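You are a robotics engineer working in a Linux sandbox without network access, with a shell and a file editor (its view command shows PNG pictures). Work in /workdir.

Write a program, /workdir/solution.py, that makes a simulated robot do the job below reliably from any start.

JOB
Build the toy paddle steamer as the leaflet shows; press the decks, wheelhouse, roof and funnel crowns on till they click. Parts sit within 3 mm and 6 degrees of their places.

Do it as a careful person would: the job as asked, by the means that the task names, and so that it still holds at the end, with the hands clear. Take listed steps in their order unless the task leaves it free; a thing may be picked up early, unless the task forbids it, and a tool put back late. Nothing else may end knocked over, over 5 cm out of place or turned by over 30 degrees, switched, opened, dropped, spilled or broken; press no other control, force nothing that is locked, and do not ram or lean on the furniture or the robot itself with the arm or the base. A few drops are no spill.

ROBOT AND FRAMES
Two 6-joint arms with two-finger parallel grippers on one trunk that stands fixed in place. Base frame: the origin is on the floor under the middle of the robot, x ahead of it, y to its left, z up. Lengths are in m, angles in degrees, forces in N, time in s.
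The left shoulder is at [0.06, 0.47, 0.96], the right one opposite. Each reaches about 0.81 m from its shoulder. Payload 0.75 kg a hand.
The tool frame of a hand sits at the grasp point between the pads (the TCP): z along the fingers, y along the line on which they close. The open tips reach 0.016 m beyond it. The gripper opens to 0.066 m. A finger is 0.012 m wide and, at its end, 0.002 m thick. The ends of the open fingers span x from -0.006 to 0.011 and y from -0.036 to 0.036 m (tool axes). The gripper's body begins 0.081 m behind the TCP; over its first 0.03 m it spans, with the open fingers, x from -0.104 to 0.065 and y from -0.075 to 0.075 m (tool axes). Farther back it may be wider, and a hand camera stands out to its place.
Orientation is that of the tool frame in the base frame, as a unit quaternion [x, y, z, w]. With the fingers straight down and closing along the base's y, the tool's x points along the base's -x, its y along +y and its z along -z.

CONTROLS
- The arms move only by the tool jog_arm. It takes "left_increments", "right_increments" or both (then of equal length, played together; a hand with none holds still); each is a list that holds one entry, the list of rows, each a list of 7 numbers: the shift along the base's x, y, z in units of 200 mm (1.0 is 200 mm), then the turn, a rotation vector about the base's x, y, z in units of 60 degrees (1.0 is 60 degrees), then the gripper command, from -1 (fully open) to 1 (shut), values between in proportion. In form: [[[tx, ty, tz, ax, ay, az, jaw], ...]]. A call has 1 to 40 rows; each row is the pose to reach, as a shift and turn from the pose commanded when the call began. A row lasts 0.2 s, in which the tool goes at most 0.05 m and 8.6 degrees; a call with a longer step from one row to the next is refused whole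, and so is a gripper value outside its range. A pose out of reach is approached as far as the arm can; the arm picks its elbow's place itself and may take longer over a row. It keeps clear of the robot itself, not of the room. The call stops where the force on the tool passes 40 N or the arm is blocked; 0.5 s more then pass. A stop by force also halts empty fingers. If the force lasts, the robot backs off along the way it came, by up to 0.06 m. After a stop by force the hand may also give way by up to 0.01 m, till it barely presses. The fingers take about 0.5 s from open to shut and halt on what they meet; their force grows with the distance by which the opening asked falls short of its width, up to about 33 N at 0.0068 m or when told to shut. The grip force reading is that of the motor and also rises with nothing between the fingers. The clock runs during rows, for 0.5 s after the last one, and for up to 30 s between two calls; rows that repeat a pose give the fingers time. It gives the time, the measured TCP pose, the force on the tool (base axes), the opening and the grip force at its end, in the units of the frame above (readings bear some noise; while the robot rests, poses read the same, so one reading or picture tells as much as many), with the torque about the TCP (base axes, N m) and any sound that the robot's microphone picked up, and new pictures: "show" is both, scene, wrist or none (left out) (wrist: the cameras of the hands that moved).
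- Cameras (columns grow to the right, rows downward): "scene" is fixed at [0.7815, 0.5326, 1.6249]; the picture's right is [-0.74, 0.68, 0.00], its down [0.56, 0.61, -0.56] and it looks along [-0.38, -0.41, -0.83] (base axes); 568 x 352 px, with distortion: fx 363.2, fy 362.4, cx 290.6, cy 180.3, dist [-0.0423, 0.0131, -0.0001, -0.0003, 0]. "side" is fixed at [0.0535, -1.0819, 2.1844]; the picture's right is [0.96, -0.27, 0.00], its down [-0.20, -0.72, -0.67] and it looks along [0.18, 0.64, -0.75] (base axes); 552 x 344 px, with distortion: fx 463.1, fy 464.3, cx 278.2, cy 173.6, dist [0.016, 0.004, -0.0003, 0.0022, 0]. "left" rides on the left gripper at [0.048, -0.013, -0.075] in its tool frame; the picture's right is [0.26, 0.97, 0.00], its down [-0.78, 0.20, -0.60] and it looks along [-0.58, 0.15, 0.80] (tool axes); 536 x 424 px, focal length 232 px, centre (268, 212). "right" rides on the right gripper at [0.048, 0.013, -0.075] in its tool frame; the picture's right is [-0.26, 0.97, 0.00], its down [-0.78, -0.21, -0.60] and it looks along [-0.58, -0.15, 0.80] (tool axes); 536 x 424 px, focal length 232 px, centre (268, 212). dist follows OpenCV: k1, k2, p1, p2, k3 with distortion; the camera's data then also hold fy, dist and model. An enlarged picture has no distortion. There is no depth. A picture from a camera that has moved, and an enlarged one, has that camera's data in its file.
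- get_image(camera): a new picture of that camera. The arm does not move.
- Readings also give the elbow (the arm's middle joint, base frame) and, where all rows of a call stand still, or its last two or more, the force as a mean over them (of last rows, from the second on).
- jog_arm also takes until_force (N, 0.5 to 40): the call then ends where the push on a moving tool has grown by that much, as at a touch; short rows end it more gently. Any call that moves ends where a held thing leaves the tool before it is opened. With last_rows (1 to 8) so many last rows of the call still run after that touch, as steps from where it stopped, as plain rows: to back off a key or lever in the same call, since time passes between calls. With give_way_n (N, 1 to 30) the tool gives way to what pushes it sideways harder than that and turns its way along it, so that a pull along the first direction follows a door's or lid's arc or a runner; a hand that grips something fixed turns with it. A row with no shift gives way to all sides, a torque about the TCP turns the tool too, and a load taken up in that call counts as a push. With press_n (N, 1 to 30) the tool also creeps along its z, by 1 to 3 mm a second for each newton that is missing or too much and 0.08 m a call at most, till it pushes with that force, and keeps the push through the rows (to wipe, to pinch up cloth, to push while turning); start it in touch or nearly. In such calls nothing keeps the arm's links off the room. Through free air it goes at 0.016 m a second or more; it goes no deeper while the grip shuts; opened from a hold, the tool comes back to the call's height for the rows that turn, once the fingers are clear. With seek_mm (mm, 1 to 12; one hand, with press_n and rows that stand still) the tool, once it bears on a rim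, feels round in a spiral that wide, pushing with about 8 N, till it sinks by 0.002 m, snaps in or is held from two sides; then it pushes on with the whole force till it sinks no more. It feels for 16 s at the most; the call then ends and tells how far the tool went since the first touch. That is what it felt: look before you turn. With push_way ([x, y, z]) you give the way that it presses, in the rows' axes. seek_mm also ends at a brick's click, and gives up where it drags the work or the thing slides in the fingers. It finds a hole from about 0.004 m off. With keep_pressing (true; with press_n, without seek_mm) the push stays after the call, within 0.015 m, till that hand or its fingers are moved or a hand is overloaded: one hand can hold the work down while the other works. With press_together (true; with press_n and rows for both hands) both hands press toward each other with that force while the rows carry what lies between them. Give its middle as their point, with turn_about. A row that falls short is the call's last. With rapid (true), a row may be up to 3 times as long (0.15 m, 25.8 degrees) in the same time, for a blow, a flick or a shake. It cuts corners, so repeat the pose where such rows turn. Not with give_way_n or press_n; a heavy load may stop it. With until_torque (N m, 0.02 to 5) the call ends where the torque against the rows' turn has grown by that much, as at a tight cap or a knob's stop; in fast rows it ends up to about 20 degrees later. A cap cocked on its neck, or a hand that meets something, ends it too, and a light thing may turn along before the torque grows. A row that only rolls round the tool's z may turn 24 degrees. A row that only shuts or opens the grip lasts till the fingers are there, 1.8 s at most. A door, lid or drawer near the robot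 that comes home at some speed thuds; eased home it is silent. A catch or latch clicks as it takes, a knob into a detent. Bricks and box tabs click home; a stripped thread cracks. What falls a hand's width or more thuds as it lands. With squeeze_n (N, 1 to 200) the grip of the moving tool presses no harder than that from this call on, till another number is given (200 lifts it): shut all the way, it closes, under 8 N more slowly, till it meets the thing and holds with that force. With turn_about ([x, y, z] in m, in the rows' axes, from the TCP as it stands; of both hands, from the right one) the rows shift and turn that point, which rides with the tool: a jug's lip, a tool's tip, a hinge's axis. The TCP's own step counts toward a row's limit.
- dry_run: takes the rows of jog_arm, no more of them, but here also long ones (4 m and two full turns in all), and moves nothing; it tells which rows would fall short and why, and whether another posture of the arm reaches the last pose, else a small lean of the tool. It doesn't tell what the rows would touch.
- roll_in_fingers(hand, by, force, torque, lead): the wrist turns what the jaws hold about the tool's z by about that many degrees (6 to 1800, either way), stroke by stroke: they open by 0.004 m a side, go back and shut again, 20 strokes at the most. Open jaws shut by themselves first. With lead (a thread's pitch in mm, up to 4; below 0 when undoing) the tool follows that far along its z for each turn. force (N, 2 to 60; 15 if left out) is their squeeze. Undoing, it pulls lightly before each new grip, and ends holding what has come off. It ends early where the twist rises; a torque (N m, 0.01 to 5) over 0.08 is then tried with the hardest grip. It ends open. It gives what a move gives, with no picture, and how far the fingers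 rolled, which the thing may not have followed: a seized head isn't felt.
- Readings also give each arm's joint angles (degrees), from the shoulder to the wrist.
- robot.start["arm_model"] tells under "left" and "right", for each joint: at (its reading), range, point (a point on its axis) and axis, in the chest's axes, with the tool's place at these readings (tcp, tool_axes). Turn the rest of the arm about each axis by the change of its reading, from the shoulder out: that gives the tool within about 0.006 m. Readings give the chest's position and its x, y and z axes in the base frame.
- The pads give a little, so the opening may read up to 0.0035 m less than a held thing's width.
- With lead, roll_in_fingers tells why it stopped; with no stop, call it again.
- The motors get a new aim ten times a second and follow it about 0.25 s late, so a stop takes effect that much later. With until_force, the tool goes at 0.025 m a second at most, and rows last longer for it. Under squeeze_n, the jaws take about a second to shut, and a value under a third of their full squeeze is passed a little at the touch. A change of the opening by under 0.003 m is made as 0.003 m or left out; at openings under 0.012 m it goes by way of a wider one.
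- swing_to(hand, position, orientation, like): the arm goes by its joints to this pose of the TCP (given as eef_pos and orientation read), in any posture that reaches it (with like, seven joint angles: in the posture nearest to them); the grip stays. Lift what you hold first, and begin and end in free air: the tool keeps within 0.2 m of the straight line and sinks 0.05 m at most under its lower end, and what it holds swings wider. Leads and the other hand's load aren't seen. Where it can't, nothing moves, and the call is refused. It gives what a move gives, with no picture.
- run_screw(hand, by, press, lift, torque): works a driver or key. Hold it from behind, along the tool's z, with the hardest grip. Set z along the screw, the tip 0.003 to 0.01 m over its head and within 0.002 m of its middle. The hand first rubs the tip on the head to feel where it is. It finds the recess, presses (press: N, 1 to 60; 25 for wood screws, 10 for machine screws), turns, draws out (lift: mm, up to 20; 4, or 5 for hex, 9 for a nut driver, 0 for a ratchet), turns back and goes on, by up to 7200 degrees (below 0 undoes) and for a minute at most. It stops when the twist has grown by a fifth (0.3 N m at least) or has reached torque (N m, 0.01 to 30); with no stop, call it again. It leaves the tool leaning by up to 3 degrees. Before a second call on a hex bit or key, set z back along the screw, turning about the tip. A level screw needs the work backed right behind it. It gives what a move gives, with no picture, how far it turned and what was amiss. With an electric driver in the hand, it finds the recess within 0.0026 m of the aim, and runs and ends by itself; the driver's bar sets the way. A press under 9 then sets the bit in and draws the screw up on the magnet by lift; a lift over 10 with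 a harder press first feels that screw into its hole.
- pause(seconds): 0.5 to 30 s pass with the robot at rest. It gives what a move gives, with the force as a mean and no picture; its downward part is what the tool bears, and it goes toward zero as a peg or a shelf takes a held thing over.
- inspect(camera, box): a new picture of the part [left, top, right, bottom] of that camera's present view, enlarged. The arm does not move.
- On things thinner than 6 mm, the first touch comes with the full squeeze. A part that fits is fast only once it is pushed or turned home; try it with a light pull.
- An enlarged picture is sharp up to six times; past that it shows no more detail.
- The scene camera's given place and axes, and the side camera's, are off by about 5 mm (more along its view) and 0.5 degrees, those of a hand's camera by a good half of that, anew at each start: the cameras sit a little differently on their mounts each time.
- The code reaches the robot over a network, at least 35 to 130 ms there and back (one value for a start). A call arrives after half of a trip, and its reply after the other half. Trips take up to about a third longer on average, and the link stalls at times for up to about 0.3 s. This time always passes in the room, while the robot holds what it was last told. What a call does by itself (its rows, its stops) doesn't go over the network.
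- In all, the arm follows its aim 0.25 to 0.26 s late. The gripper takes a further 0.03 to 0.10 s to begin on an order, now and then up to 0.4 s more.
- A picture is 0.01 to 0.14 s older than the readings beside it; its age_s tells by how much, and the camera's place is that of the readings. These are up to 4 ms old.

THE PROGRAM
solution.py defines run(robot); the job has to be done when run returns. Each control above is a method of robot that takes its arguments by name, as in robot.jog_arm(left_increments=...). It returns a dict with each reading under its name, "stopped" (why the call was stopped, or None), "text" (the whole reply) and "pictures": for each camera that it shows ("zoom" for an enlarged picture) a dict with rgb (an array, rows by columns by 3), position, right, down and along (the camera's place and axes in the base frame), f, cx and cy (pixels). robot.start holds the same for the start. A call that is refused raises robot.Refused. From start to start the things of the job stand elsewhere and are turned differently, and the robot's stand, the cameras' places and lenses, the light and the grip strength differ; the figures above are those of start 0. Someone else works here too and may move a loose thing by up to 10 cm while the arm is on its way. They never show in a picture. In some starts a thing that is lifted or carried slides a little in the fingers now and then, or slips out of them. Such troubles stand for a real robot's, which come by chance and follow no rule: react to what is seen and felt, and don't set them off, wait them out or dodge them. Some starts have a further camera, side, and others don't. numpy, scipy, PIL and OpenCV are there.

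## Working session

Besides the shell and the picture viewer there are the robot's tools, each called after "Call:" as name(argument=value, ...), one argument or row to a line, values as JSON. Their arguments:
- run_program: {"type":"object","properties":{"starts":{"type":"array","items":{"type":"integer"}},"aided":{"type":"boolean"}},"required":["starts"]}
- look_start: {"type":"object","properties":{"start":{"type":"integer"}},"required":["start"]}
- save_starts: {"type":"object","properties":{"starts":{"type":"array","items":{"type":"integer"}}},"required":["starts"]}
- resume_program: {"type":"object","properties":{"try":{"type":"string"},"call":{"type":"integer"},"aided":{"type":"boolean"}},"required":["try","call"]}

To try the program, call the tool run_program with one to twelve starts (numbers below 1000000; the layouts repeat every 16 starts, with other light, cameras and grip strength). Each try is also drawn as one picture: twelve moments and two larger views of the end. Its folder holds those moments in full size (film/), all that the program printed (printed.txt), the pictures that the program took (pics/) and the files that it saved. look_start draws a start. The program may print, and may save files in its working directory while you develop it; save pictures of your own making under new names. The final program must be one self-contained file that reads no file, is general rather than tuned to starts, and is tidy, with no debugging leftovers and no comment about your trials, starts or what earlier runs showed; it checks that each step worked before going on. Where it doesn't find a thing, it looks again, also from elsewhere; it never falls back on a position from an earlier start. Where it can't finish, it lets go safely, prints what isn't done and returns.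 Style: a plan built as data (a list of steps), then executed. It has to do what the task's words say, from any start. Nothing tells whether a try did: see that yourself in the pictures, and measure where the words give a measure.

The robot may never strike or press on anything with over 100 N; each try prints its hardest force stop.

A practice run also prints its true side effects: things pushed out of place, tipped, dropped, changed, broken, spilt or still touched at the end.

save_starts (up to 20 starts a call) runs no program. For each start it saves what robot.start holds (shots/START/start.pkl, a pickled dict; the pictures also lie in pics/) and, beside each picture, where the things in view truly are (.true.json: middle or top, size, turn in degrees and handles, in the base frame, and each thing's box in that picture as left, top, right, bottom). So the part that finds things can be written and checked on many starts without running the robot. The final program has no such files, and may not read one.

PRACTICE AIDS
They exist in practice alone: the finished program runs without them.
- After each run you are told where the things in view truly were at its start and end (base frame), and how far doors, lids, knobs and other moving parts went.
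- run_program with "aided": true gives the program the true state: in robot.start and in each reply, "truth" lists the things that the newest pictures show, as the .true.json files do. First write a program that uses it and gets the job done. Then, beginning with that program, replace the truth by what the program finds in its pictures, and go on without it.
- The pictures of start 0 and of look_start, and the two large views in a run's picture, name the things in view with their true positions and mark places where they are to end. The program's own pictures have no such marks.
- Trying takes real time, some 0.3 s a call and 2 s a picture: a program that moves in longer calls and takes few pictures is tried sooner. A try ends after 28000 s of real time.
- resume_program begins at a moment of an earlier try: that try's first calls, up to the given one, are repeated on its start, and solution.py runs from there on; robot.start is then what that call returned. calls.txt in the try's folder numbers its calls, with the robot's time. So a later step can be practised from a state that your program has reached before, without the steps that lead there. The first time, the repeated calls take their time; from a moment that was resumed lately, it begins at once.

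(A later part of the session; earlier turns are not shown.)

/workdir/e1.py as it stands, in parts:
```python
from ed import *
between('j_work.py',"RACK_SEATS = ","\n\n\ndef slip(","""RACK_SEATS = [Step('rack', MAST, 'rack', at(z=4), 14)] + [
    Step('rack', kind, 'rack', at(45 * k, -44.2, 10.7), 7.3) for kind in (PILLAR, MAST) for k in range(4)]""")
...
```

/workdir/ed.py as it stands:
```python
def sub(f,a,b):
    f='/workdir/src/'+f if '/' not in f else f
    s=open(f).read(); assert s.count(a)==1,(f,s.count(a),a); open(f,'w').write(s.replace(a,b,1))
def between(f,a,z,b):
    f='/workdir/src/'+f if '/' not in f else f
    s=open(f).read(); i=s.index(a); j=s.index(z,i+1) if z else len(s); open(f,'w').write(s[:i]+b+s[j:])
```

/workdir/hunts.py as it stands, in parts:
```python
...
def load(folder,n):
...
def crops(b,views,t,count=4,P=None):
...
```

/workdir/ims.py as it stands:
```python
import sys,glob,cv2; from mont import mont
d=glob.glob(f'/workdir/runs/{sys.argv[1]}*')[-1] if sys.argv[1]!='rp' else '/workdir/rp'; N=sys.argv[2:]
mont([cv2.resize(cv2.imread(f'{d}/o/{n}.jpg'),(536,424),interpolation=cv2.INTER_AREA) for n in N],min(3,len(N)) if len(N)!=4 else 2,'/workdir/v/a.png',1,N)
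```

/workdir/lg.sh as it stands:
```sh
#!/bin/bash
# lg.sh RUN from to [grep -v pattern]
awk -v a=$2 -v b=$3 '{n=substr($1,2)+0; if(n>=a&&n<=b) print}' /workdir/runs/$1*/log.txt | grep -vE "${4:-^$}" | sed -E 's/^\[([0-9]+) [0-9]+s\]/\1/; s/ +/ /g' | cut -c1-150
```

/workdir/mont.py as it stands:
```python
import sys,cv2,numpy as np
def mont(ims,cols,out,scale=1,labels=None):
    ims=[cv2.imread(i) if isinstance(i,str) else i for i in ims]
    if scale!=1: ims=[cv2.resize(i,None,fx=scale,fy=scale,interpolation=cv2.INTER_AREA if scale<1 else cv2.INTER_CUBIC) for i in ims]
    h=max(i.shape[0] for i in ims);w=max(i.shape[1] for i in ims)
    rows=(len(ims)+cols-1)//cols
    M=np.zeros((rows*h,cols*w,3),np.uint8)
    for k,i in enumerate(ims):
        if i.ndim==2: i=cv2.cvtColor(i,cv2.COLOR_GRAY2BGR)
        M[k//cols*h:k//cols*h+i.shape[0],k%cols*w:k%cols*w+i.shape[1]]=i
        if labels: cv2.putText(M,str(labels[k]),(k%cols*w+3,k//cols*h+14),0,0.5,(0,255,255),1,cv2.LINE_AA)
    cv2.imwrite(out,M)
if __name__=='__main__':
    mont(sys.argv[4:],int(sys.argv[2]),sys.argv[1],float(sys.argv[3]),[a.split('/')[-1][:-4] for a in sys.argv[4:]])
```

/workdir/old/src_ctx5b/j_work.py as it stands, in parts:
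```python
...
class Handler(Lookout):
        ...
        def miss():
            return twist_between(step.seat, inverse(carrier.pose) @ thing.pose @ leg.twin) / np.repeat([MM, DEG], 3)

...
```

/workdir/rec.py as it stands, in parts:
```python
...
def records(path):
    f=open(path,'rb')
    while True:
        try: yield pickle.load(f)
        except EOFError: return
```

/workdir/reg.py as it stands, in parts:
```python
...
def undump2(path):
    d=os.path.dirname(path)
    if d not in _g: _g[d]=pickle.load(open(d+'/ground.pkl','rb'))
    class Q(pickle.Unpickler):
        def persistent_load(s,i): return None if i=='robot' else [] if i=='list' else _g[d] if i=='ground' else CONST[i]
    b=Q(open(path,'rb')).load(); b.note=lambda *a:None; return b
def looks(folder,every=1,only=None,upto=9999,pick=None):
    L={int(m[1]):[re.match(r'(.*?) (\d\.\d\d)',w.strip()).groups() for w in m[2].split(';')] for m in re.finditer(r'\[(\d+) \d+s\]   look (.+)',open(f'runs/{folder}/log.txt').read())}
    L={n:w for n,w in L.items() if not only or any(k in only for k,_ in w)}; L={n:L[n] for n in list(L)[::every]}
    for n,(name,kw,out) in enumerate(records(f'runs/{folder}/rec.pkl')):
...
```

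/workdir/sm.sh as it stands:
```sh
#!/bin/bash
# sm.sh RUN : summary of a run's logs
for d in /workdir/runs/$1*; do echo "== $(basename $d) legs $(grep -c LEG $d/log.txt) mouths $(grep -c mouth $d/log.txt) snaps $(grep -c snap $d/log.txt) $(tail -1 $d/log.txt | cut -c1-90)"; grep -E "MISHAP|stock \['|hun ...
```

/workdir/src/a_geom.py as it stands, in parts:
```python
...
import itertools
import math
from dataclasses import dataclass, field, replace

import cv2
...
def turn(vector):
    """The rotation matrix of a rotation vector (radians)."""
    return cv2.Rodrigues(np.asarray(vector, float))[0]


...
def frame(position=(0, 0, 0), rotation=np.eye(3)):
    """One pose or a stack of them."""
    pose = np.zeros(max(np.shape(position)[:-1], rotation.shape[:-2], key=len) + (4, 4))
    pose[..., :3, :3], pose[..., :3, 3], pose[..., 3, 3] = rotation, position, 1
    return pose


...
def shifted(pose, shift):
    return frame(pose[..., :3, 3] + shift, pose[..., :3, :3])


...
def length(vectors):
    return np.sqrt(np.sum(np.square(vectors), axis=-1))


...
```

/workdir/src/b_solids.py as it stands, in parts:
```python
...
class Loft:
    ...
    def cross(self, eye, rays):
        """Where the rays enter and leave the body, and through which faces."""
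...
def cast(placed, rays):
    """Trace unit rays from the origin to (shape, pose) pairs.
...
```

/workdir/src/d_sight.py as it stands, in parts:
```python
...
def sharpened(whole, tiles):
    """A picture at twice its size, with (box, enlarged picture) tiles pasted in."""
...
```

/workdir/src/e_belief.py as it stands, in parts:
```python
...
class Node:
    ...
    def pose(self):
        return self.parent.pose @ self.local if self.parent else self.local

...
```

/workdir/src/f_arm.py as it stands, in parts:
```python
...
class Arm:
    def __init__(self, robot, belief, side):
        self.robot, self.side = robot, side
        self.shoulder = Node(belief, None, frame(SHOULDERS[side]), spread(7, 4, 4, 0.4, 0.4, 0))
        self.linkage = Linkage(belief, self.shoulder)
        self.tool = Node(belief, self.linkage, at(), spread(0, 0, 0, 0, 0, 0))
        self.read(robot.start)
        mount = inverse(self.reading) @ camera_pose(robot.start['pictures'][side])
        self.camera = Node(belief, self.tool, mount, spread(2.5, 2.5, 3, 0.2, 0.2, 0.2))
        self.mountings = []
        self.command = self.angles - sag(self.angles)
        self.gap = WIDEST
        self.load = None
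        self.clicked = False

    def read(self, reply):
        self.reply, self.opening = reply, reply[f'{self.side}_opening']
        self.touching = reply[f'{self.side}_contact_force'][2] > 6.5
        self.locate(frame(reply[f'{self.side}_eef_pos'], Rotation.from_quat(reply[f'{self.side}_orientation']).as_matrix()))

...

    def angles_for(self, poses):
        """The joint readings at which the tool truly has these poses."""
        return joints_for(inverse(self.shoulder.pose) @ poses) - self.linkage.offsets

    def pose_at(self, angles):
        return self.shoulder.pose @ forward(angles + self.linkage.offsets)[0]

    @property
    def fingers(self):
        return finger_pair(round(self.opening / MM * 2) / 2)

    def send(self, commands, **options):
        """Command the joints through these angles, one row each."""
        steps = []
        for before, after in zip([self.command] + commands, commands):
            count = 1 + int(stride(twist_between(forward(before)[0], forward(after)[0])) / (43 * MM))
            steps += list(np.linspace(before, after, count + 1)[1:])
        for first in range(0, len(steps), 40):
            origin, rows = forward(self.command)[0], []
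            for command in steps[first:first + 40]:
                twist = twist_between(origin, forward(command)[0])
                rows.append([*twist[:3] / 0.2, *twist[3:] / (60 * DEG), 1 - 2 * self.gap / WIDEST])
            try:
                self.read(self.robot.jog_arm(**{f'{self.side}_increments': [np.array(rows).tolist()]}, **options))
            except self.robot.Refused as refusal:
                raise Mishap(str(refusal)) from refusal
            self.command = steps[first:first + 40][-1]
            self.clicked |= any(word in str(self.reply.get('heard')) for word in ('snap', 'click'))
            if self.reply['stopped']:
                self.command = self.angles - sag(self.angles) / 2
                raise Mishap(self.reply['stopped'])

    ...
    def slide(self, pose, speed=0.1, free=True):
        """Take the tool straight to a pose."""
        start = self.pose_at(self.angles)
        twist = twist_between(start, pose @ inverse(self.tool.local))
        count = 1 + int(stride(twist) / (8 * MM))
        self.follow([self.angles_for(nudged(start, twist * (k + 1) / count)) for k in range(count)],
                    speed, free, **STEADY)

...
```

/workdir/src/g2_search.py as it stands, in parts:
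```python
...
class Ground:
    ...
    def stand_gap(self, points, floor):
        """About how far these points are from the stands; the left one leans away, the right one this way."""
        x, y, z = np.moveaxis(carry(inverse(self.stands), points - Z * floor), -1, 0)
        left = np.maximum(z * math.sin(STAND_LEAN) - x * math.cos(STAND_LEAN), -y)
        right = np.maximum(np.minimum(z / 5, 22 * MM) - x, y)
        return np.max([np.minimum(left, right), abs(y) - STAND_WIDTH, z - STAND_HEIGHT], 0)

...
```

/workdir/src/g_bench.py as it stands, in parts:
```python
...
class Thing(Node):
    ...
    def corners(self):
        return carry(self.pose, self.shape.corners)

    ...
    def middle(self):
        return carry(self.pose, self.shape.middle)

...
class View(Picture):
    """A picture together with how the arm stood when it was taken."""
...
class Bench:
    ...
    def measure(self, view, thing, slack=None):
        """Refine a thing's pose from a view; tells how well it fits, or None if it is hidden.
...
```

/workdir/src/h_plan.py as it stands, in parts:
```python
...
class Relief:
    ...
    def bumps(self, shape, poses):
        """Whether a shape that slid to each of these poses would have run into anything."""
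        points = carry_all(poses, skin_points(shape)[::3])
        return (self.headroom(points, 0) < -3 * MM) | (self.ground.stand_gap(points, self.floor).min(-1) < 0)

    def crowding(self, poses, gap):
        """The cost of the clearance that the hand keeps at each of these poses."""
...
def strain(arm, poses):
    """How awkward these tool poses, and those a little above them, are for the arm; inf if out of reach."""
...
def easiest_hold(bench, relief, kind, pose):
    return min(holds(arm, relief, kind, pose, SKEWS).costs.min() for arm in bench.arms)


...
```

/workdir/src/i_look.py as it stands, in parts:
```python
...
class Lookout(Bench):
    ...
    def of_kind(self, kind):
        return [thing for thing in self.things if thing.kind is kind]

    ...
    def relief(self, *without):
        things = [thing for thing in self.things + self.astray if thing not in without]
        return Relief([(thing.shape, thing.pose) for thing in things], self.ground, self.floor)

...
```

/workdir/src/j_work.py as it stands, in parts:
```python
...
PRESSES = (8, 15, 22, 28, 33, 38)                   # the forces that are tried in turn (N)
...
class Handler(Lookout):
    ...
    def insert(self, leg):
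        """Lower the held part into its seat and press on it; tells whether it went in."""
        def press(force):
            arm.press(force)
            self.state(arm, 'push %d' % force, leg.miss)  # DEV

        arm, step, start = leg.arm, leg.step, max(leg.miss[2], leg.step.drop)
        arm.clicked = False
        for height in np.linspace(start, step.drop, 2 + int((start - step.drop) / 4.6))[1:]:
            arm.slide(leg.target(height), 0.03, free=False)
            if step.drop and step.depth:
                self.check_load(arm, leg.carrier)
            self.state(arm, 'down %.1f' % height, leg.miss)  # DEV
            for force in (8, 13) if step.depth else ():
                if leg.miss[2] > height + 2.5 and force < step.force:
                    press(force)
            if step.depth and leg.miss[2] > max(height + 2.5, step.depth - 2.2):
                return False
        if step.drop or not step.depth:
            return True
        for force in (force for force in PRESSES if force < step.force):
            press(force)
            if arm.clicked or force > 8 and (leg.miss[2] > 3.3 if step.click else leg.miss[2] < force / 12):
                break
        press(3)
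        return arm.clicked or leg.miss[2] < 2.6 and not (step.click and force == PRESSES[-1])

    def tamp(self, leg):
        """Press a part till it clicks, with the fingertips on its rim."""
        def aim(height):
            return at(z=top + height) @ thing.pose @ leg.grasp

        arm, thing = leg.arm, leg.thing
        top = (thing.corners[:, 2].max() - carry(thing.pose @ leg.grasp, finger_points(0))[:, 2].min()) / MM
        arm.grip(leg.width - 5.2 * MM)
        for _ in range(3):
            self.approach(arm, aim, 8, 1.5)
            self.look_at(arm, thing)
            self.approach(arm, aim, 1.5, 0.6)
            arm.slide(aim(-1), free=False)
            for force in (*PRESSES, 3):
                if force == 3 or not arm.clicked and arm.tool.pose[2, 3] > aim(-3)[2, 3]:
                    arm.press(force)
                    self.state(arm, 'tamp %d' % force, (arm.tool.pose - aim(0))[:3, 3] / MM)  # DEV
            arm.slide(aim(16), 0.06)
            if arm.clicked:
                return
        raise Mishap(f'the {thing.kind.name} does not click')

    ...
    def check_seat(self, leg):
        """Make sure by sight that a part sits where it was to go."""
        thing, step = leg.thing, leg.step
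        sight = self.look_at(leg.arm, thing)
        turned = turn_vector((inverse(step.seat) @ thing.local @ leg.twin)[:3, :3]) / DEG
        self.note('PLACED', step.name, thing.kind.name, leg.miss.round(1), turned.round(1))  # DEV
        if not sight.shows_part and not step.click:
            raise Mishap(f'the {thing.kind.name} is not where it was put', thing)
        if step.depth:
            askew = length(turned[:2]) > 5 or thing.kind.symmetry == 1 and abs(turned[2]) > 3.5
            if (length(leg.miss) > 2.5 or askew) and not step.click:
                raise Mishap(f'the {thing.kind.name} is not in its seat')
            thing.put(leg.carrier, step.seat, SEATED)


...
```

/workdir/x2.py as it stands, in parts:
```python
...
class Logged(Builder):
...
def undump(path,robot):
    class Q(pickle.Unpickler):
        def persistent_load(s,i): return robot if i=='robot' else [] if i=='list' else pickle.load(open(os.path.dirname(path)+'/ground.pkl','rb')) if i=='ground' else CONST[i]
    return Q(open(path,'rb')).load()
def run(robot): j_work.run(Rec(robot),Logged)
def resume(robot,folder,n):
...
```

Call:
run_program(
  starts=[20,21,28,29],
)

```text
start 20: the program ran to its end; ended at 353 s after 317 calls; force stops 0; side effects: none; picture: runs/042_start20/film.png
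truly, at the start (base frame, m): boat hull middle [0.567, -0.097, 0.755], turned -100.0 degrees; ballast bar middle [0.417, 0.06, 0.738], turned -124.0 degrees; clockwork motor middle [0.42, 0.255, 0.741], turned -32.0 degrees; paddle wheel middle [0.425, -0.098, 0.754], turned -98.0 degrees; deck pillar middle [0.394, 0.173, 0.751], turned 171.0 degrees; deck pillar middle [0.508, 0.048, 0.751], turned -148.0 degrees; deck pillar middle [0.427, 0.001, 0.751], turned 26.0 degrees; deck pillar middle [0.455, -0.043, 0.751], turned -110.0 degrees; boat funnel middle [0.589, -0.278, 0.753], turned 164.0 degrees; boat funnel middle [0.534, -0.287, 0.753], turned 77.0 degrees; boat saloon middle [0.479, 0.309, 0.743], turned 172.0 degrees; boat mast middle [0.556, 0.232, 0.782], turned -94.0 degrees; boat flag middle [0.705, 0.172, 0.737], turned 93.0 degrees; life ring middle [0.548, 0.102, 0.76], turned -94.0 degrees; main deck middle [0.641, 0.147, 0.739], turned -99.0 degrees; funnel crown middle [0.354, -0.438, 0.737], turned -143.0 degrees
truly, at the end (base frame, m): boat hull middle [0.396, -0.156, 0.755], turned 100.0 degrees; ballast bar middle [0.39, -0.125, 0.742], turned -79.0 degrees; clockwork motor middle [0.406, -0.211, 0.745], turned -80.0 degrees; paddle wheel middle [0.447, -0.623, 0.754], turned -97.0 degrees; deck pillar middle [0.394, 0.173, 0.751], turned 171.0 degrees; deck pillar middle [0.508, 0.048, 0.751], turned -148.0 degrees; deck pillar middle [0.427, 0.001, 0.751], turned 26.0 degrees; deck pillar middle [0.455, -0.043, 0.751], turned -110.0 degrees; boat funnel middle [0.589, -0.278, 0.753], turned 164.0 degrees; boat funnel middle [0.534, -0.287, 0.753], turned 77.0 degrees; boat saloon middle [0.479, 0.309, 0.743], turned 172.0 degrees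; boat mast middle [0.556, 0.232, 0.782], turned -94.0 degrees; boat flag middle [0.705, 0.172, 0.737], turned 93.0 degrees; life ring middle [0.548, 0.102, 0.76], turned -94.0 degrees; main deck middle [0.641, 0.147, 0.739], turned -99.0 degrees; funnel crown middle [0.354, -0.438, 0.737], turned -143.0 degrees
Stopped: dev limit. Not done: main deck, paddle wheel, saloon, aft port pillar, aft starboard pillar, forward port pillar, forward starboard pillar, upper deck, aft funnel, forward funnel, wheelhouse, aft crown, forward crown, roof, mast, life ring, flag

start 21: the program ran to its end; ended at 1022 s after 884 calls; force stops 0; side effects: none; picture: runs/042_start21/film.png
truly, at the start (base frame, m): boat hull middle [0.507, -0.119, 0.762], turned -104.0 degrees; ballast bar middle [0.559, -0.207, 0.745], turned 66.0 degrees; clockwork motor middle [0.445, -0.292, 0.748], turned 110.0 degrees; paddle wheel middle [0.387, -0.139, 0.761], turned -77.0 degrees; deck pillar middle [0.521, 0.121, 0.758], turned -75.0 degrees; deck pillar middle [0.43, 0.033, 0.758], turned 108.0 degrees; deck pillar middle [0.458, -0.081, 0.758], turned 75.0 degrees; deck pillar middle [0.354, 0.143, 0.758], turned -180.0 degrees; boat funnel middle [0.376, -0.329, 0.76], turned 169.0 degrees; boat funnel middle [0.424, -0.434, 0.76], turned 131.0 degrees; boat saloon middle [0.35, 0.051, 0.75], turned -101.0 degrees; boat mast middle [0.475, 0.25, 0.789], turned -101.0 degrees; boat flag middle [0.568, 0.108, 0.747], turned -33.0 degrees; life ring middle [0.45, 0.123, 0.767], turned -101.0 degrees; main deck middle [0.615, 0.176, 0.746], turned 92.0 degrees; funnel crown middle [0.284, -0.219, 0.744], turned 25.0 degrees
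truly, at the end (base frame, m): boat hull middle [0.352, -0.067, 0.762], turned 99.0 degrees; ballast bar middle [0.347, -0.035, 0.749], turned -81.0 degrees; paddle wheel middle [0.374, -0.188, 0.765], turned 99.0 degrees; deck pillar middle [0.363, -0.015, 0.787], turned -101.0 degrees; deck pillar middle [0.382, -0.132, 0.787], turned 166.0 degrees; deck pillar middle [0.345, -0.138, 0.787], turned 125.0 degrees; deck pillar middle [0.326, -0.022, 0.787], turned 76.0 degrees; boat funnel middle [0.36, -0.113, 0.828], turned -51.0 degrees; boat funnel middle [0.354, -0.08, 0.828], turned -41.0 degrees; boat saloon middle [0.354, -0.077, 0.786], turned -81.0 degrees; boat mast middle [0.337, 0.024, 0.807], turned -156.0 degrees; boat flag middle [0.34, 0.011, 0.845], turned 100.0 degrees; life ring middle [0.333, 0.05, 0.778], turned -133.0 degrees; main deck middle [0.353, -0.072, 0.774], turned 99.0 degrees; funnel crown middle [0.36, -0.113, 0.85], turned -101.0 degrees; funnel crown middle [0.354, -0.08, 0.85], turned -110.0 degrees

start 28: the program ran to its end; ended at 971 s after 853 calls; force stops 0; side effects: none; picture: runs/042_start28/film.png
truly, at the start (base frame, m): boat hull middle [0.53, 0.02, 0.773], turned -88.0 degrees; ballast bar middle [0.361, 0.063, 0.756], turned -9.0 degrees; clockwork motor middle [0.612, -0.029, 0.759], turned 118.0 degrees; paddle wheel middle [0.425, -0.055, 0.772], turned -101.0 degrees; deck pillar middle [0.395, 0.188, 0.769], turned 163.0 degrees; deck pillar middle [0.468, 0.429, 0.769], turned 79.0 degrees; deck pillar middle [0.332, 0.272, 0.769], turned 97.0 degrees; deck pillar middle [0.3, 0.115, 0.769], turned 150.0 degrees; boat funnel middle [0.405, -0.264, 0.771], turned -115.0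 degrees; boat funnel middle [0.603, -0.393, 0.771], turned -75.0 degrees; boat saloon middle [0.482, 0.357, 0.761], turned -92.0 degrees; boat mast middle [0.413, 0.358, 0.8], turned -87.0 degrees; boat flag middle [0.499, 0.22, 0.758], turned -147.0 degrees; life ring middle [0.42, 0.228, 0.778], turned -87.0 degrees; main deck middle [0.563, 0.295, 0.757], turned -90.0 degrees; funnel crown middle [0.603, -0.151, 0.755], turned 105.0 degrees
truly, at the end (base frame, m): boat hull middle [0.396, -0.015, 0.773], turned 130.0 degrees; ballast bar middle [0.375, 0.009, 0.76], turned -50.0 degrees; clockwork motor middle [0.432, -0.058, 0.763], turned 130.0 degrees; paddle wheel middle [0.477, -0.11, 0.776], turned -50.0 degrees; deck pillar middle [0.379, 0.035, 0.798], turned -123.0 degrees; deck pillar middle [0.454, -0.056, 0.798], turned 114.0 degrees; deck pillar middle [0.35, 0.01, 0.798], turned -148.0 degrees; deck pillar middle [0.425, -0.08, 0.798], turned 166.0 degrees; boat funnel middle [0.426, -0.051, 0.84], turned 146.0 degrees; boat funnel middle [0.404, -0.025, 0.84], turned 74.0 degrees; boat saloon middle [0.402, -0.023, 0.797], turned -50.0 degrees; boat mast middle [0.337, 0.056, 0.818], turned 122.0 degrees; boat flag middle [0.345, 0.046, 0.856], turned 131.0 degrees; life ring middle [0.32, 0.075, 0.789], turned -15.0 degrees; main deck middle [0.399, -0.019, 0.785], turned 130.0 degrees; funnel crown middle [0.404, -0.025, 0.862], turned -152.0 degrees

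start 29: the program ran to its end; ended at 968 s after 885 calls; force stops 0; side effects: none; picture: runs/042_start29/film.png
truly, at the start (base frame, m): boat hull middle [0.501, -0.041, 0.76], turned -95.0 degrees; ballast bar middle [0.349, 0.065, 0.743], turned 177.0 degrees; clockwork motor middle [0.38, -0.008, 0.746], turned -86.0 degrees; paddle wheel middle [0.321, -0.075, 0.76], turned -96.0 degrees; deck pillar middle [0.326, 0.33, 0.756], turned 174.0 degrees; deck pillar middle [0.335, 0.255, 0.756], turned -107.0 degrees; deck pillar middle [0.459, 0.17, 0.756], turned 22.0 degrees; deck pillar middle [0.396, 0.385, 0.756], turned 109.0 degrees; boat funnel middle [0.324, -0.246, 0.758], turned 170.0 degrees; boat funnel middle [0.326, -0.021, 0.758], turned 121.0 degrees; boat saloon middle [0.488, 0.255, 0.749], turned -90.0 degrees; boat mast middle [0.421, 0.298, 0.787], turned -96.0 degrees; boat flag middle [0.3, 0.199, 0.745], turned -106.0 degrees; life ring middle [0.408, 0.168, 0.765], turned -96.0 degrees; main deck middle [0.56, 0.244, 0.745], turned -93.0 degrees; funnel crown middle [0.3, -0.34, 0.743], turned -56.0 degrees
truly, at the end (base frame, m): boat hull middle [0.388, 0.035, 0.76], turned 148.0 degrees; clockwork motor middle [0.435, 0.005, 0.75], turned -32.0 degrees; paddle wheel middle [0.494, -0.03, 0.764], turned 148.0 degrees; deck pillar middle [0.336, 0.045, 0.785], turned 24.0 degrees; deck pillar middle [0.357, 0.078, 0.785], turned 23.0 degrees; deck pillar middle [0.436, -0.018, 0.785], turned -167.0 degrees; boat funnel middle [0.428, 0.01, 0.828], turned 130.0 degrees; boat saloon middle [0.397, 0.03, 0.785], turned 148.0 degrees; boat mast middle [0.31, 0.084, 0.805], turned 167.0 degrees; boat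 flag middle [0.321, 0.078, 0.843], turned 149.0 degrees; life ring middle [0.288, 0.098, 0.776], turned -163.0 degrees; main deck middle [0.392, 0.032, 0.773], turned 148.0 degrees; funnel crown middle [0.399, 0.028, 0.849], turned 178.0 degrees; upper deck middle [0.396, 0.03, 0.809], turned 148.0 degrees; wheelhouse middle [0.367, 0.048, 0.818], turned 148.0 degrees; wheelhouse roof middle [0.367, 0.048, 0.834], turned -32.0 degrees
```

```bash
cd /workdir && ./sm.sh 042
```

```text
== 042_start20 legs 7 mouths 7 snaps 0 [316 344s] MISHAP the main deck cannot be reached
[251 282s] MISHAP the main deck cannot be reached
[268 300s] hunt []
[268 300s] MISHAP the main deck cannot be reached
[284 315s] hunt []
[284 315s] MISHAP the main deck cannot be reached
[300 330s] hunt []
[300 330s] MISHAP the main deck cannot be reached
[316 344s] hunt []
[316 344s] MISHAP the main deck cannot be reached
== 042_start21 legs 26 mouths 25 snaps 7 [883 1018s] PLACED flag flag [0.2 0.  1. ] [-0.2  0.2  0.2]
[188 238s] MISHAP the ballast is not where it was
[208 252s] hunt []
== 042_start28 legs 25 mouths 24 snaps 6 [852 968s] PLACED flag flag [ 0.4 -0.3  1.1] [-0.3  0.1  0.8]
[746 862s] MISHAP the mast is not in its seat
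[767 878s] hunt []
== 042_start29 legs 26 mouths 24 snaps 6 [884 965s] PLACED flag flag [0.7 0.  1.4] [-0.1  0.1  1. ]
[79 91s] MISHAP stopped in row 38 (right hand): the held thing left the tool; the commanded pose is now the measured one
[100 106s] hunt []
[314 342s] MISHAP stopped in row 5 (left hand): the held thing left the tool; the commanded pose is now the measured one
[335 354s] hunt []
```

```bash
cd /workdir && ./lg.sh 042_start28 715 790 "approach|adopt" | head -50; ./lg.sh 042_start21 160 215 "approach|adopt" | head -30; grep -n snap runs/042_start21/log.txt | cut -c1-100; grep LEG runs/042_start20/log.txt | cut -c1-150
```

```text
717 look mast 0.97 d3.2/1.7
719 look mast 0.97 d0.2/0.4
723 look mast 0.95 d0.8/0.2
724 grip 10.6 11.6
726 look mast 0.91 d1.3/0.8
726 inhand [ 0.2 -0.3 -0. 0.9 -0.2 0. ]
728 look hull 0.84 d0.2/0.1; mast 0.88 d0.7/0.4
730 look hull 0.93 d0.3/0.0; mast 0.86 d0.3/0.3
733 look hull 0.90 d0.3/0.1; mast 0.86 d0.1/0.1
736 mouth [-0.3 -0. 15.9]
737 down 11.9 [-0.6 -0.2 12. ] F [0.9, -1.4, 1.6] 
738 down 8.0 [-0.6 0.1 8.1] F [0.7, -0.5, 1.3] 
739 down 4.0 [-0.6 0.3 3.8] F [0.6, -0.7, 0.5] 
740 down 0.0 [-0.2 -0.1 0.2] F [0.2, 0.7, 1.2] 
741 push 8 [-0.3 -0.2 -1.2] F [1.6, -1.6, 6.9] 
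742 push 15 [-0.2 -0.4 -1.1] F [2.6, -2.9, 13.3] 
743 push 3 [-0.2 -0.1 -1.2] F [0.1, -0.7, 5.8] 
746 look hull 0.83 d0.7/0.7; mast 0.97 d2.5/0.7
746 PLACED mast mast [-1.2 -0.6 -2.4] [ 0.1 -0.7 -0.1]
746 MISHAP the mast is not in its seat
767 hunt []
767 LEG mast -> mast left cost 6.6 tilt 0/0 skew 0 pinch [ 0. 0. 58.] spare [16. 16.] [0.34 0.06] [0.34 0.06] real 913 cpu 65 rss 757
770 JUMP mast 0.97>0.91
770 look hull 0.86 d0.6/0.2; mast 0.97 d1.8/1.4
772 look hull 0.87 d0.3/0.1; mast 0.96 d0.3/1.4
776 look hull 0.92 d0.5/0.1; mast 0.97 d0.1/0.2
777 grip 10.6 11.6
778 down 0.0 [-0. 0.3 0.1] F [-2.7, 3.1, 0.8] 
779 push 8 [-0.3 -0. 0.1] F [-0.2, -1.2, 2.9] 
780 push 15 [-0.3 -0.2 0.2] F [-0.4, 0.9, 11.5] 
781 push 3 [-0.2 0. 0.1] F [-0.7, 0.0, 2.6] 
784 look hull 0.91 d0.7/0.3; mast 0.97 d0.3/0.4
784 PLACED mast mast [-0.1 0.2 -0.1] [-0.3 0.3 0. ]
784 LEG life ring -> life ring left cost 6.0 tilt 5/5 skew 0 pinch [-0. -0. 5.] spare [16. 16.] [0.43 0.23] [0.33 0.08] real 940 cpu 66 rss 757
786 look life ring 0.78 d0.3/0.1
789 look life ring 0.81 d0.4/0.1
165 look motor 1.00 d0.3/0.0
166 grip 20.6 22.0
168 look motor 0.96 d0.5/0.2
168 inhand [ 0.3 0. 1.6 -0. 0.1 -0.2]
170 look hull 0.82 d0.4/0.0; motor 0.99 d0.1/0.1
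172 look hull 0.92 d0.4/0.0; motor 1.00 d0.1/0.1
174 look hull 0.89 d0.1/0.1; motor 0.99 d0.0/0.1
177 mouth [ 0. -0. 9.1]
178 down 4.6 [-0.3 -0.1 4.7] F [-0.4, 0.6, 0.8] 
179 down 0.0 [-0.4 -0.2 0.7] F [-1.9, -2.3, 2.4] 
180 push 8 [-1. 0.1 -0.1] F [-0.4, -0.4, 4.5] 
181 push 15 [-1.2 0.1 -0.2] F [0.3, 0.8, 9.5] 
182 push 3 [-1. 0.1 -0.3] F [0.0, 1.6, 4.2] 
185 look hull 0.88 d0.8/0.1; motor 1.00 d1.0/0.7
185 PLACED motor motor [-0. 0. 0.9] [ 0. -0.7 -0.2]
185 LEG ballast -> table right cost 35.0 tilt 25/25 skew 0 pinch [0. 0. 7.] spare [10. 10.] [ 0.56 -0.2 ] [ 0.46 -0.26] real 248 cpu 38 rss 769
188 look ballast 0.03 d0.2/0.0
188 MISHAP the ballast is not where it was
208 hunt []
208 LEG ballast -> table right cost 38.4 tilt 20/20 skew 0 pinch [ 0. -0. 7.] spare [10. 10.] [ 0.57 -0.12] [ 0.5 -0.16] real 269 cpu 41 rss 769
210 look ballast 1.00 d1.5/0.2
212 look ballast 1.00 d0.4/0.0
265:[323 389s]   push 22 [-0.8  2.6  0.4] F [2.3, -5.1, 19.5] {'heard': 'snap'}
483:[552 647s]   push 33 [-1.   0.5  0.6] F [2.9, 4.4, 22.8] {'heard': 'snap'}
596:[672 787s]   tamp 33 [ 0.8 -1.5 -1.6] F [3.2, 5.9, 24.2] {'heard': 'snap'}
642:[721 841s]   tamp 33 [-0.9 -2.5 -1.7] F [1.6, 2.7, 24.1] {'heard': 'snap, pop'}
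643:[722 842s]   tamp 3 [-1.1 -2.1 -1.7] F [1.7, 3.0, 4.8] {'heard': 'snap'}
671:[749 872s]   push 22 [-0.9  0.3 -0.3] F [2.5, 3.8, 16.7] {'heard': 'snap'}
702:[781 914s]   push 28 [ 0.4 -0.4 -0.6] F [1.1, 2.4, 26.1] {'heard': 'snap'}
[67 49s] LEG roof -> table right cost 6.7 tilt 5/5 skew 0 pinch [ 0.  0. 13.] spare [16. 16.] [ 0.47 -0.17] [ 0.45 -0.4 ] real 104 cpu 40 rss 726
[87 99s] LEG paddle wheel -> table right cost 7.0 tilt 3/2 skew 0 pinch [4. 9. 0.] spare [16. 16.] [ 0.43 -0.1 ] [ 0.45 -0.63] real 136 cpu 41 rss 726
[110 124s] LEG crown -> table right cost 7.3 tilt 5/5 skew 0 pinch [0. 0. 5.] spare [16. 16.] [ 0.39 -0.33] [ 0.38 -0.53] real 160 cpu 43 rss 726
[133 146s] LEG hull -> hull right cost 6.4 tilt 10/10 skew 0 pinch [ 10. -31.  19.] spare [16. 16.] [ 0.54 -0.1 ] [ 0.43 -0.15] real 181 cpu 44 rss 72
[158 176s] LEG motor -> table left cost 30.9 tilt 20/20 skew 0 pinch [ 0.  0. 10.] spare [16. 16.] [0.43 0.25] [0.48 0.01] real 208 cpu 46 rss 726
[182 206s] LEG motor -> motor right cost 17.0 tilt 15/15 skew 5 pinch [ 0.  0. 15.] spare [17. 10.] [ 0.48 -0.  ] [ 0.41 -0.21] real 234 cpu 47 rss 72
[220 251s] LEG ballast -> ballast right cost 21.2 tilt 20/20 skew 0 pinch [0. 0. 9.] spare [16. 10.] [0.42 0.06] [ 0.39 -0.13] real 275 cpu 49 rss 726
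```

```bash
cd /workdir && ./lg.sh 042_start21 652 728 "approach|adopt" | head -70; python ims.py 042_start21 662 677 712 727; ls runs/042_start21/o | sort -n | awk -F. '$1>650&&$1<730' | tr '\n' ' '
```

```text
652 push 13 [-1.7 1.3 1.2] F [1.8, 3.5, 6.1] 
653 push 8 [-1.8 1.6 1.2] F [0.5, 1.0, 4.5] 
654 push 15 [-2. 1.5 1.2] F [1.8, 2.7, 9.3] 
655 push 22 [-2.1 1.4 1.2] F [1.9, 2.6, 15.7] 
656 push 28 [-2.2 1.4 0.9] F [3.1, 4.9, 21.9] 
657 push 3 [-1.7 1.7 1. ] F [0.7, 1.2, 3.7] 
664 look hull 0.80 d0.3/0.2; upper deck 0.71 d0.0/0.0; wheelhouse 0.90 d1.3/0.6
668 tamp 8 [ 0.4 0.1 -0.3] F [1.4, 1.4, 7.0] 
669 tamp 15 [ 0.5 -1.1 -0.6] F [1.8, 1.4, 10.7] 
670 tamp 22 [ 0.6 -1.6 -0.6] F [3.1, 4.0, 17.3] 
671 tamp 28 [ 1. -1.8 -0.7] F [1.9, 3.1, 24.6] 
672 tamp 33 [ 0.8 -1.5 -1.6] F [3.2, 5.9, 24.2] {'heard': 'snap'}
673 tamp 3 [ 0.4 -0.2 -1.4] F [1.2, 2.0, 4.0] 
675 JUMP wheelhouse 0.92>0.89
675 look hull 0.80 d0.3/0.1; upper deck 0.76 d0.1/0.0; wheelhouse 0.92 d1.2/0.2
675 PLACED wheelhouse wheelhouse [-0.1 -0.1 0.1] [ 0.1 0.1 -0.8]
675 LEG crown -> aft crown right cost 5.7 tilt 5/5 skew 0 pinch [0. 0. 5.] spare [16. 16.] [ 0.29 -0.22] [ 0.37 -0.11] real 841 cpu 67 rss 769
677 look crown 0.96 d0.8/0.2
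680 look crown 0.95 d0.3/0.1
686 look crown 0.94 d0.3/0.1
687 grip 24.799999999999997 26.0
689 look crown 0.87 d0.2/1.8
689 inhand [ 1.1 -0.1 -0. 0.2 1.7 0. ]
691 look hull 0.81 d0.1/0.1; funnel 0.77 d0.2/0.1; crown 0.80 d0.2/0.1
693 look hull 0.94 d0.3/0.0; funnel 0.96 d0.1/0.1; crown 0.86 d0.1/0.3
695 look hull 0.93 d0.2/0.1; funnel 0.96 d0.1/0.1; crown 0.88 d0.0/0.1
700 mouth [-0.2 -1.2 8.7]
701 down 4.4 [ 0.1 -0.5 4.6] F [1.5, 0.3, 1.7] 
702 down 0.0 [ 0.1 -0.6 1.1] F [0.2, -0.2, 2.1] 
703 push 8 [-0.3 -0.3 0.8] F [0.3, -1.0, 7.0] 
704 push 15 [-0.7 -0.2 1. ] F [0.7, 2.3, 14.7] 
705 push 22 [-1.1 0. 1.2] F [1.9, 2.5, 16.3] 
706 push 28 [-1.3 0.4 1.1] F [3.2, 3.0, 20.3] 
707 push 3 [-1. 0.5 1. ] F [0.0, 1.2, 3.8] 
712 look hull 0.87 d1.0/0.2; funnel 0.85 d0.1/0.0; crown 0.95 d1.4/1.6
717 tamp 8 [ 0. -0.1 -0.1] F [-0.6, -0.4, 8.9] 
718 tamp 15 [-0.4 -0.6 -0.3] F [0.8, -0.2, 12.6] 
719 tamp 22 [-0.7 -1.3 -0.3] F [0.5, 1.2, 16.9] 
720 tamp 28 [-0.4 -1. -0.6] F [2.9, 3.7, 20.6] 
721 tamp 33 [-0.9 -2.5 -1.7] F [1.6, 2.7, 24.1] {'heard': 'snap, pop'}
722 tamp 3 [-1.1 -2.1 -1.7] F [1.7, 3.0, 4.8] {'heard': 'snap'}
724 JUMP crown 0.96>0.94
724 look hull 0.85 d0.9/0.1; funnel 0.68 d0.1/0.1; crown 0.96 d1.6/0.5
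724 PLACED aft crown crown [ 0.5 -0.3 -0.2] [ 0.8 0.8 -0. ]
724 LEG crown -> forward crown right cost 5.8 tilt 5/5 skew 0 pinch [-0. -0. 5.] spare [16. 16.] [ 0.37 -0.4 ] [ 0.36 -0.08] real 924 cpu 68 rss 769
726 look crown 0.96 d0.1/0.1
728 look crown 0.97 d0.0/0.1
664.jpg 675.jpg 677.jpg 680.jpg 686.jpg 689.jpg 691.jpg 693.jpg 695.jpg 712.jpg 724.jpg 726.jpg 728.jpg [ WARN:0@0.009] global loadsave.cpp:275 findDecoder imread_('/workdir/runs/042_start21/o/662.jpg'): can't open/read file: check file path/integrity
Traceback (most recent call last):
  File "/workdir/ims.py", line 3, in <module>
    mont([cv2.resize(cv2.imread(f'{d}/o/{n}.jpg'),(536,424),interpolation=cv2.INTER_AREA) for n in N],min(3,len(N)) if len(N)!=4 else 2,'/workdir/v/a.png',1,N)
          ~~~~~~~~~~^^^^^^^^^^^^^^^^^^^^^^^^^^^^^^^^^^^^^^^^^^^^^^^^^^^^^^^^^^^^^^^^^^^^^
cv2.error: OpenCV(4.12.0) /io/opencv/modules/imgproc/src/resize.cpp:4208: error: (-215:Assertion failed) !ssize.empty() in function 'resize'
```

```bash
cd /workdir && cat > t35.py <<'EOF'
import sys,glob; from rec import records
for f in sorted(sum((glob.glob(f'runs/{a}*/rec.pkl') for a in sys.argv[1:]),[])):
    H=[]
    for i,(name,kw,out) in enumerate(records(f)):
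        if out.get('heard'):
            H.append(f"{i}:{out['heard']}")
            if 'pop' in out['heard']: print([l for l in out['text'].split('\n') if 'pop' in l])
    print(f[5:-8],' '.join(H)[:400])
EOF
python t35.py 031 036 038 042
```

```text
031_start23 299:snap 539:snap 641:snap 675:snap 710:snap 739:snap 991:thud, thud
031_start24 232:snap 529:snap 640:snap 890:snap 921:snap 956:snap
036_start34 284:snap 1703:snap 1802:snap 1834:snap 1867:snap 1900:snap
036_start37 186:thud 223:thud
036_start38 533:snap 853:snap 949:snap 987:snap 1026:snap 1057:snap
036_start42 
036_start43 348:snap 573:snap 676:snap 728:snap 758:snap 790:snap
038_start36 
038_start38 1190:snap 1430:snap 1538:snap 1567:snap 1599:snap 1635:snap
038_start41 225:snap 448:snap 551:snap 586:snap 617:snap 652:snap
038_start42 440:snap 674:snap 770:snap 803:snap 835:snap 866:snap 918:thud
042_start20 
['heard: snap, pop']
042_start21 323:snap 552:snap 672:snap 721:snap, pop 722:snap 749:snap 781:snap
042_start28 292:snap 512:snap 610:snap 645:snap 677:snap 710:snap
042_start29 265:snap 546:snap 672:snap 708:snap 737:snap 776:snap
```

```bash
cd /workdir && cat > /tmp/e.py <<'EOF'
import sys; sys.path.insert(0,'/workdir')
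from ed import *
sub('f_arm.py',"        self.clicked = False\n","        self.sounds = []\n")
sub('f_arm.py',"""            self.clicked |= any(word in str(self.reply.get('heard')) for word in ('snap', 'click'))
""","""            self.sounds += re.findall('snap|click|pop', str(self.reply.get('heard')))
""")
sub('f_arm.py',"""    def send(self""",'''    @property
    def clicked(self):
        """Whether a part was heard to snap home, and not to pop off again."""
        return bool(self.sounds) and self.sounds[-1] != 'pop'

    def send(self''')
sub('a_geom.py',"import math\n","import math\nimport re\n")
sub('j_work.py',"        arm.clicked = False\n","        arm.sounds.clear()\n")
sub('j_work.py',"            if arm.clicked or force > 8","            if arm.sounds or force > 8")
sub('j_work.py',"""            arm.slide(aim(-1), free=False)
            for force in (*PRESSES, 3):
                if force == 3 or not arm.clicked and""","""            arm.sounds.clear()
            arm.slide(aim(-1), free=False)
            for force in (*PRESSES, 3):
                if force == 3 or not arm.sounds and""")
sub('j_work.py',"            if (length(leg.miss) > 2.5 or askew)","            if (length(leg.miss[:2]) > 2.5 or leg.miss[2] > 2.5 or askew)")
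sub('./x2.py',"    return Q(open(path,'rb')).load()\n","    b=Q(open(path,'rb')).load()\n    for a in b.arms: a.__dict__.setdefault('sounds',[])\n    return b\n")
EOF
python /tmp/e.py; cat reg.py | head -30; cat lay.py; ls runs/042_start20/s | sort -n | tail -3
```

```text
"""Iterate over logged looks: (folder, n, builder, view, [things])."""
from x2 import *
import re,glob,x2
_g={}
def undump2(path):
    d=os.path.dirname(path)
    if d not in _g: _g[d]=pickle.load(open(d+'/ground.pkl','rb'))
    class Q(pickle.Unpickler):
        def persistent_load(s,i): return None if i=='robot' else [] if i=='list' else _g[d] if i=='ground' else CONST[i]
    b=Q(open(path,'rb')).load(); b.note=lambda *a:None; return b
def looks(folder,every=1,only=None,upto=9999,pick=None):
    L={int(m[1]):[re.match(r'(.*?) (\d\.\d\d)',w.strip()).groups() for w in m[2].split(';')] for m in re.finditer(r'\[(\d+) \d+s\]   look (.+)',open(f'runs/{folder}/log.txt').read())}
    L={n:w for n,w in L.items() if not only or any(k in only for k,_ in w)}; L={n:L[n] for n in list(L)[::every]}
    for n,(name,kw,out) in enumerate(records(f'runs/{folder}/rec.pkl')):
        if n>upto: return
        if n in L and (pick is None or n in pick):
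            b=undump2(f'runs/{folder}/s/{n}.pkl'); arm=[a for a in b.arms if a.side==kw['camera']][0]
            v=View(out['pictures'].get('zoom') or out['pictures'][arm.side],b.wood[arm],arm)
            T=[min(b.of_kind(KIND[k]),key=lambda t:length(t.middle-carry(arm.tool.pose,PINCH))) for k,_ in L[n] if not only or k in only]
            yield n,b,v,T
KIND={k.name:k for k in CONST if isinstance(k,Kind)}
def fit(b,v,t,shape=None,slack=None,off=None):
    others=v.scene(o for o in b.things if o not in [t]+t.riders)
    pose,cov=t.doubt_from(v.arm.camera)
    if slack is not None: R=in_axes(v.camera[:3,:3].T); cov=cov+R@slack@R.T
    if off is not None: pose=pose@off
    return fit_shape(v,shape or t.whole,pose,cov,others)
from x1 import *
from mont import mont
import c_parts,types
BY={k.name:k for k in vars(c_parts).values() if isinstance(k,Kind)}
def loadlay(s):
    T,g=pickle.load(open(f'/workdir/v/lay{s}.pkl','rb')); b=Bench(types.SimpleNamespace(start=pickle.load(open('/workdir/shots/0/start.pkl','rb')))); b.ground=g
    for n,p in T: b.things.append(Thing(BY[n],b.table,p,spread(1,1,0,0,0,1)))
    return b
COL=dict(red=(0,0,200),cream=(120,220,230),blue=(200,60,0),teal=(150,150,0),orange=(0,120,255),white=(255,255,255),pale=(255,255,255),yellow=(0,200,255),brown=(20,60,110),steel=(200,200,200),striped=(150,150,255),grey=(90,90,90),black=(0,0,0),green=(0,170,0),beech=(90,140,190))
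def drawlay(b,extra=(),sc=.3):
    px=lambda P:np.rint(np.stack([(.52-P[...,1]),(.78-P[...,0])],-1)*1000*sc).astype(np.int32)
    g=np.mgrid[.78:.15:-.001/sc,.52:-.62:-.001/sc].transpose(1,2,0); im=np.where((b.ground.inland(g)>0)[...,None],(130,160,170),(60,60,60)).astype(np.uint8).copy()
    for t in b.things: cv2.fillConvexPoly(im,cv2.convexHull(px(t.corners)),COL[t.kind.colour])
    for S in SHOULDERS.values():
        for r in (.59,.69): cv2.circle(im,tuple(px(S).tolist()),int(r*1000*sc),(0,0,0))
    for shape,p in extra: cv2.polylines(im,[cv2.convexHull(px(carry(p,shape.corners)))],True,(255,0,255),2)
    return im
if __name__=='__main__': mont([drawlay(loadlay(s)) for s in range(16)],4,'v/a.png',1,range(16))
246.pkl
248.pkl
251.pkl
```

View /workdir/runs/042_start20/film.png

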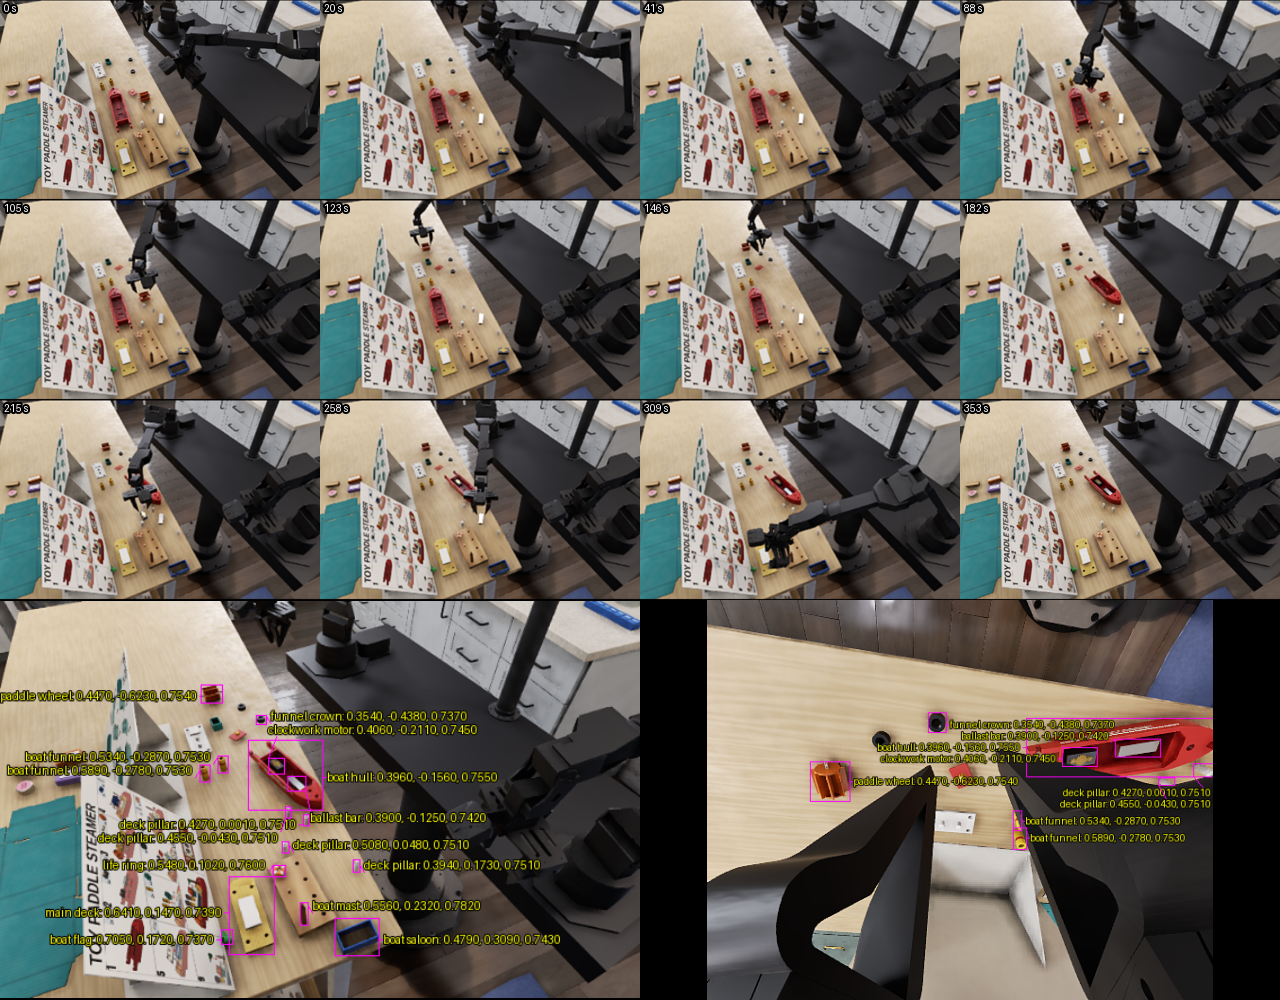

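```bash
cd /workdir && cat > t36.py <<'EOF'
from reg import *
b=undump2('runs/042_start20/s/251.pkl'); thing=b.of_kind(MAIN_DECK)[0]; bench=b; arm=b.arms[0]
print(thing.middle,b.floor,arm.shoulder.pose[:3,3],arm.linkage.offsets/DEG,[ (t.kind.name,t.middle.round(3)) for t in b.things if t.kind in (FLAG,MAST)])
whole, around = bench.relief(), bench.relief(thing)
level = np.r_[thing.middle[:2], thing.corners[:, 2].min() + 3 * MM]
hooks = np.array([at(x=behind) @ frame(rotation=turn(Y * (180 - lean) * DEG)) @ frame(-FINGERTIP) for behind in range(8, 30, 3) for lean in range(0, 51, 5)])
nomast=bench.relief(thing,*b.of_kind(MAST))
print('hold w/o mast',easiest_hold(b,nomast,thing.kind,thing.pose))
for bearing, share in itertools.product(range(-60, 61, 15), (0.15, 0.3, 0.5, 0.7, 0.85)):
    x, y, _ = level - SHOULDERS[arm.side]
    heading = turn(Z * (math.atan2(y, x) + bearing * DEG))
    away, across = heading[:, 0], (thing.corners - level) @ heading[:, 1]
    eye = level + heading @ (0.3, across.min() + share * np.ptp(across), 0)
    (depth,), _, _, (normal,) = cast([(thing.shape, shifted(thing.pose, -eye))], -away[None])
    for distance in np.array([15, 30, 45]) * MM if normal @ away > 0.85 else ():
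        touch, pull = eye - depth * away, -(distance + 5 * MM) * away
        swing = np.cross(touch - level, -distance * away) / (length(touch - level) ** 2 + 0.6 * thing.shape.radius ** 2)
        tools, result = frame(touch, heading) @ hooks, frame(touch - distance * away, turn(swing)) @ shifted(thing.pose, -touch)
        s=strain(arm, tools); c=s+ whole.crowding(tools, 0); c2=c+strain(arm, shifted(tools, pull)) + around.crowding(shifted(tools, pull), 0)
        if s.min()<99: print(bearing,share,distance,'%.0f %.0f %.0f'%(s.min(),c.min(),c2.min()),around.bumps(thing.shape,result),'%.0f %.0f'%(easiest_hold(b,around,thing.kind,result),easiest_hold(b,nomast,thing.kind,result)) if c2.min()<99 else '')
EOF
python t36.py | awk 'NR<3 || NF>7' | head -60
```

```text
[0.645 0.146 0.738] 0.7292303086366316 [0.062 0.472 0.96 ] [ 0.356  0.099 -0.172 -1.739 -1.051  0.565] [('mast', array([0.563, 0.232, 0.779])), ('flag', array([0.698, 0.164, 0.744]))]
hold w/o mast inf
```

```bash
cd /workdir && python t36.py | awk '$3==0.015' | tr '\n' ';'; cat > t37.py <<'EOF'
from reg import *
b=undump2('runs/042_start20/s/251.pkl'); f=b.of_kind(FLAG)[0]; print(f.pose, b.ground.stands); print(b.ground.stand_gap(f.corners,b.floor).min())
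print([l for l in open('runs/042_start20/log.txt') if 'adopt flag' in l and float(l.split('least')[1].split()[0])>.58][:1])
import hunts
R=list(records('runs/042_start20/rec.pkl'))[:270]; views=[]; pend=[]
for i,(name,kw,out) in enumerate(R):
    if i<251: continue
    if name=='jog_arm': b.arms['right_increments' in kw].read(out)
    elif i>251:
        pend=[out['pictures'][kw['camera']]] if name=='get_image' else pend+[(kw['box'],out['pictures']['zoom'])]
        if len(pend)==3: arm=b.arms[kw['camera']=='right']; views.append(View(sharpened(pend[0],pend[1:]),b.wood[arm],arm))
print([b.measure(v,f) for v in views],f.middle)
hunts.mont(hunts.crops(b,views,f,5),5,'v/a.png')
EOF
python t37.py
```

```text
0 0.7 0.015 4 inf inf False ;0 0.85 0.015 4 inf inf False ;15 0.5 0.015 6 inf inf False ;15 0.7 0.015 4 inf inf False ;15 0.85 0.015 4 6 inf False ;30 0.7 0.015 5 inf inf False ;30 0.85 0.015 4 inf inf False ;[[ 0.083 -0.767  0.636  0.693]
 [ 0.984 -0.04  -0.176  0.178]
 [ 0.16   0.64   0.751  0.739]
 [ 0.     0.     0.     1.   ]] [[ 0.99   0.141  0.     0.675]
 [-0.141  0.99   0.    -0.15 ]
 [ 0.     0.     1.     0.   ]
 [ 0.     0.     0.     1.   ]]
0.01980064282036183
['[67 49s] adopt flag 0 least 0.59 [0.5  0.47 0.44 0.48] [0.693 0.173 0.739] [0. 0. 1.]\n']
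[np.float64(0.2460903907698489), np.float64(0.8874238091368528), np.float64(0.756117836473987), np.float64(0.8245550483050186)] [0.705 0.169 0.74 ]
```

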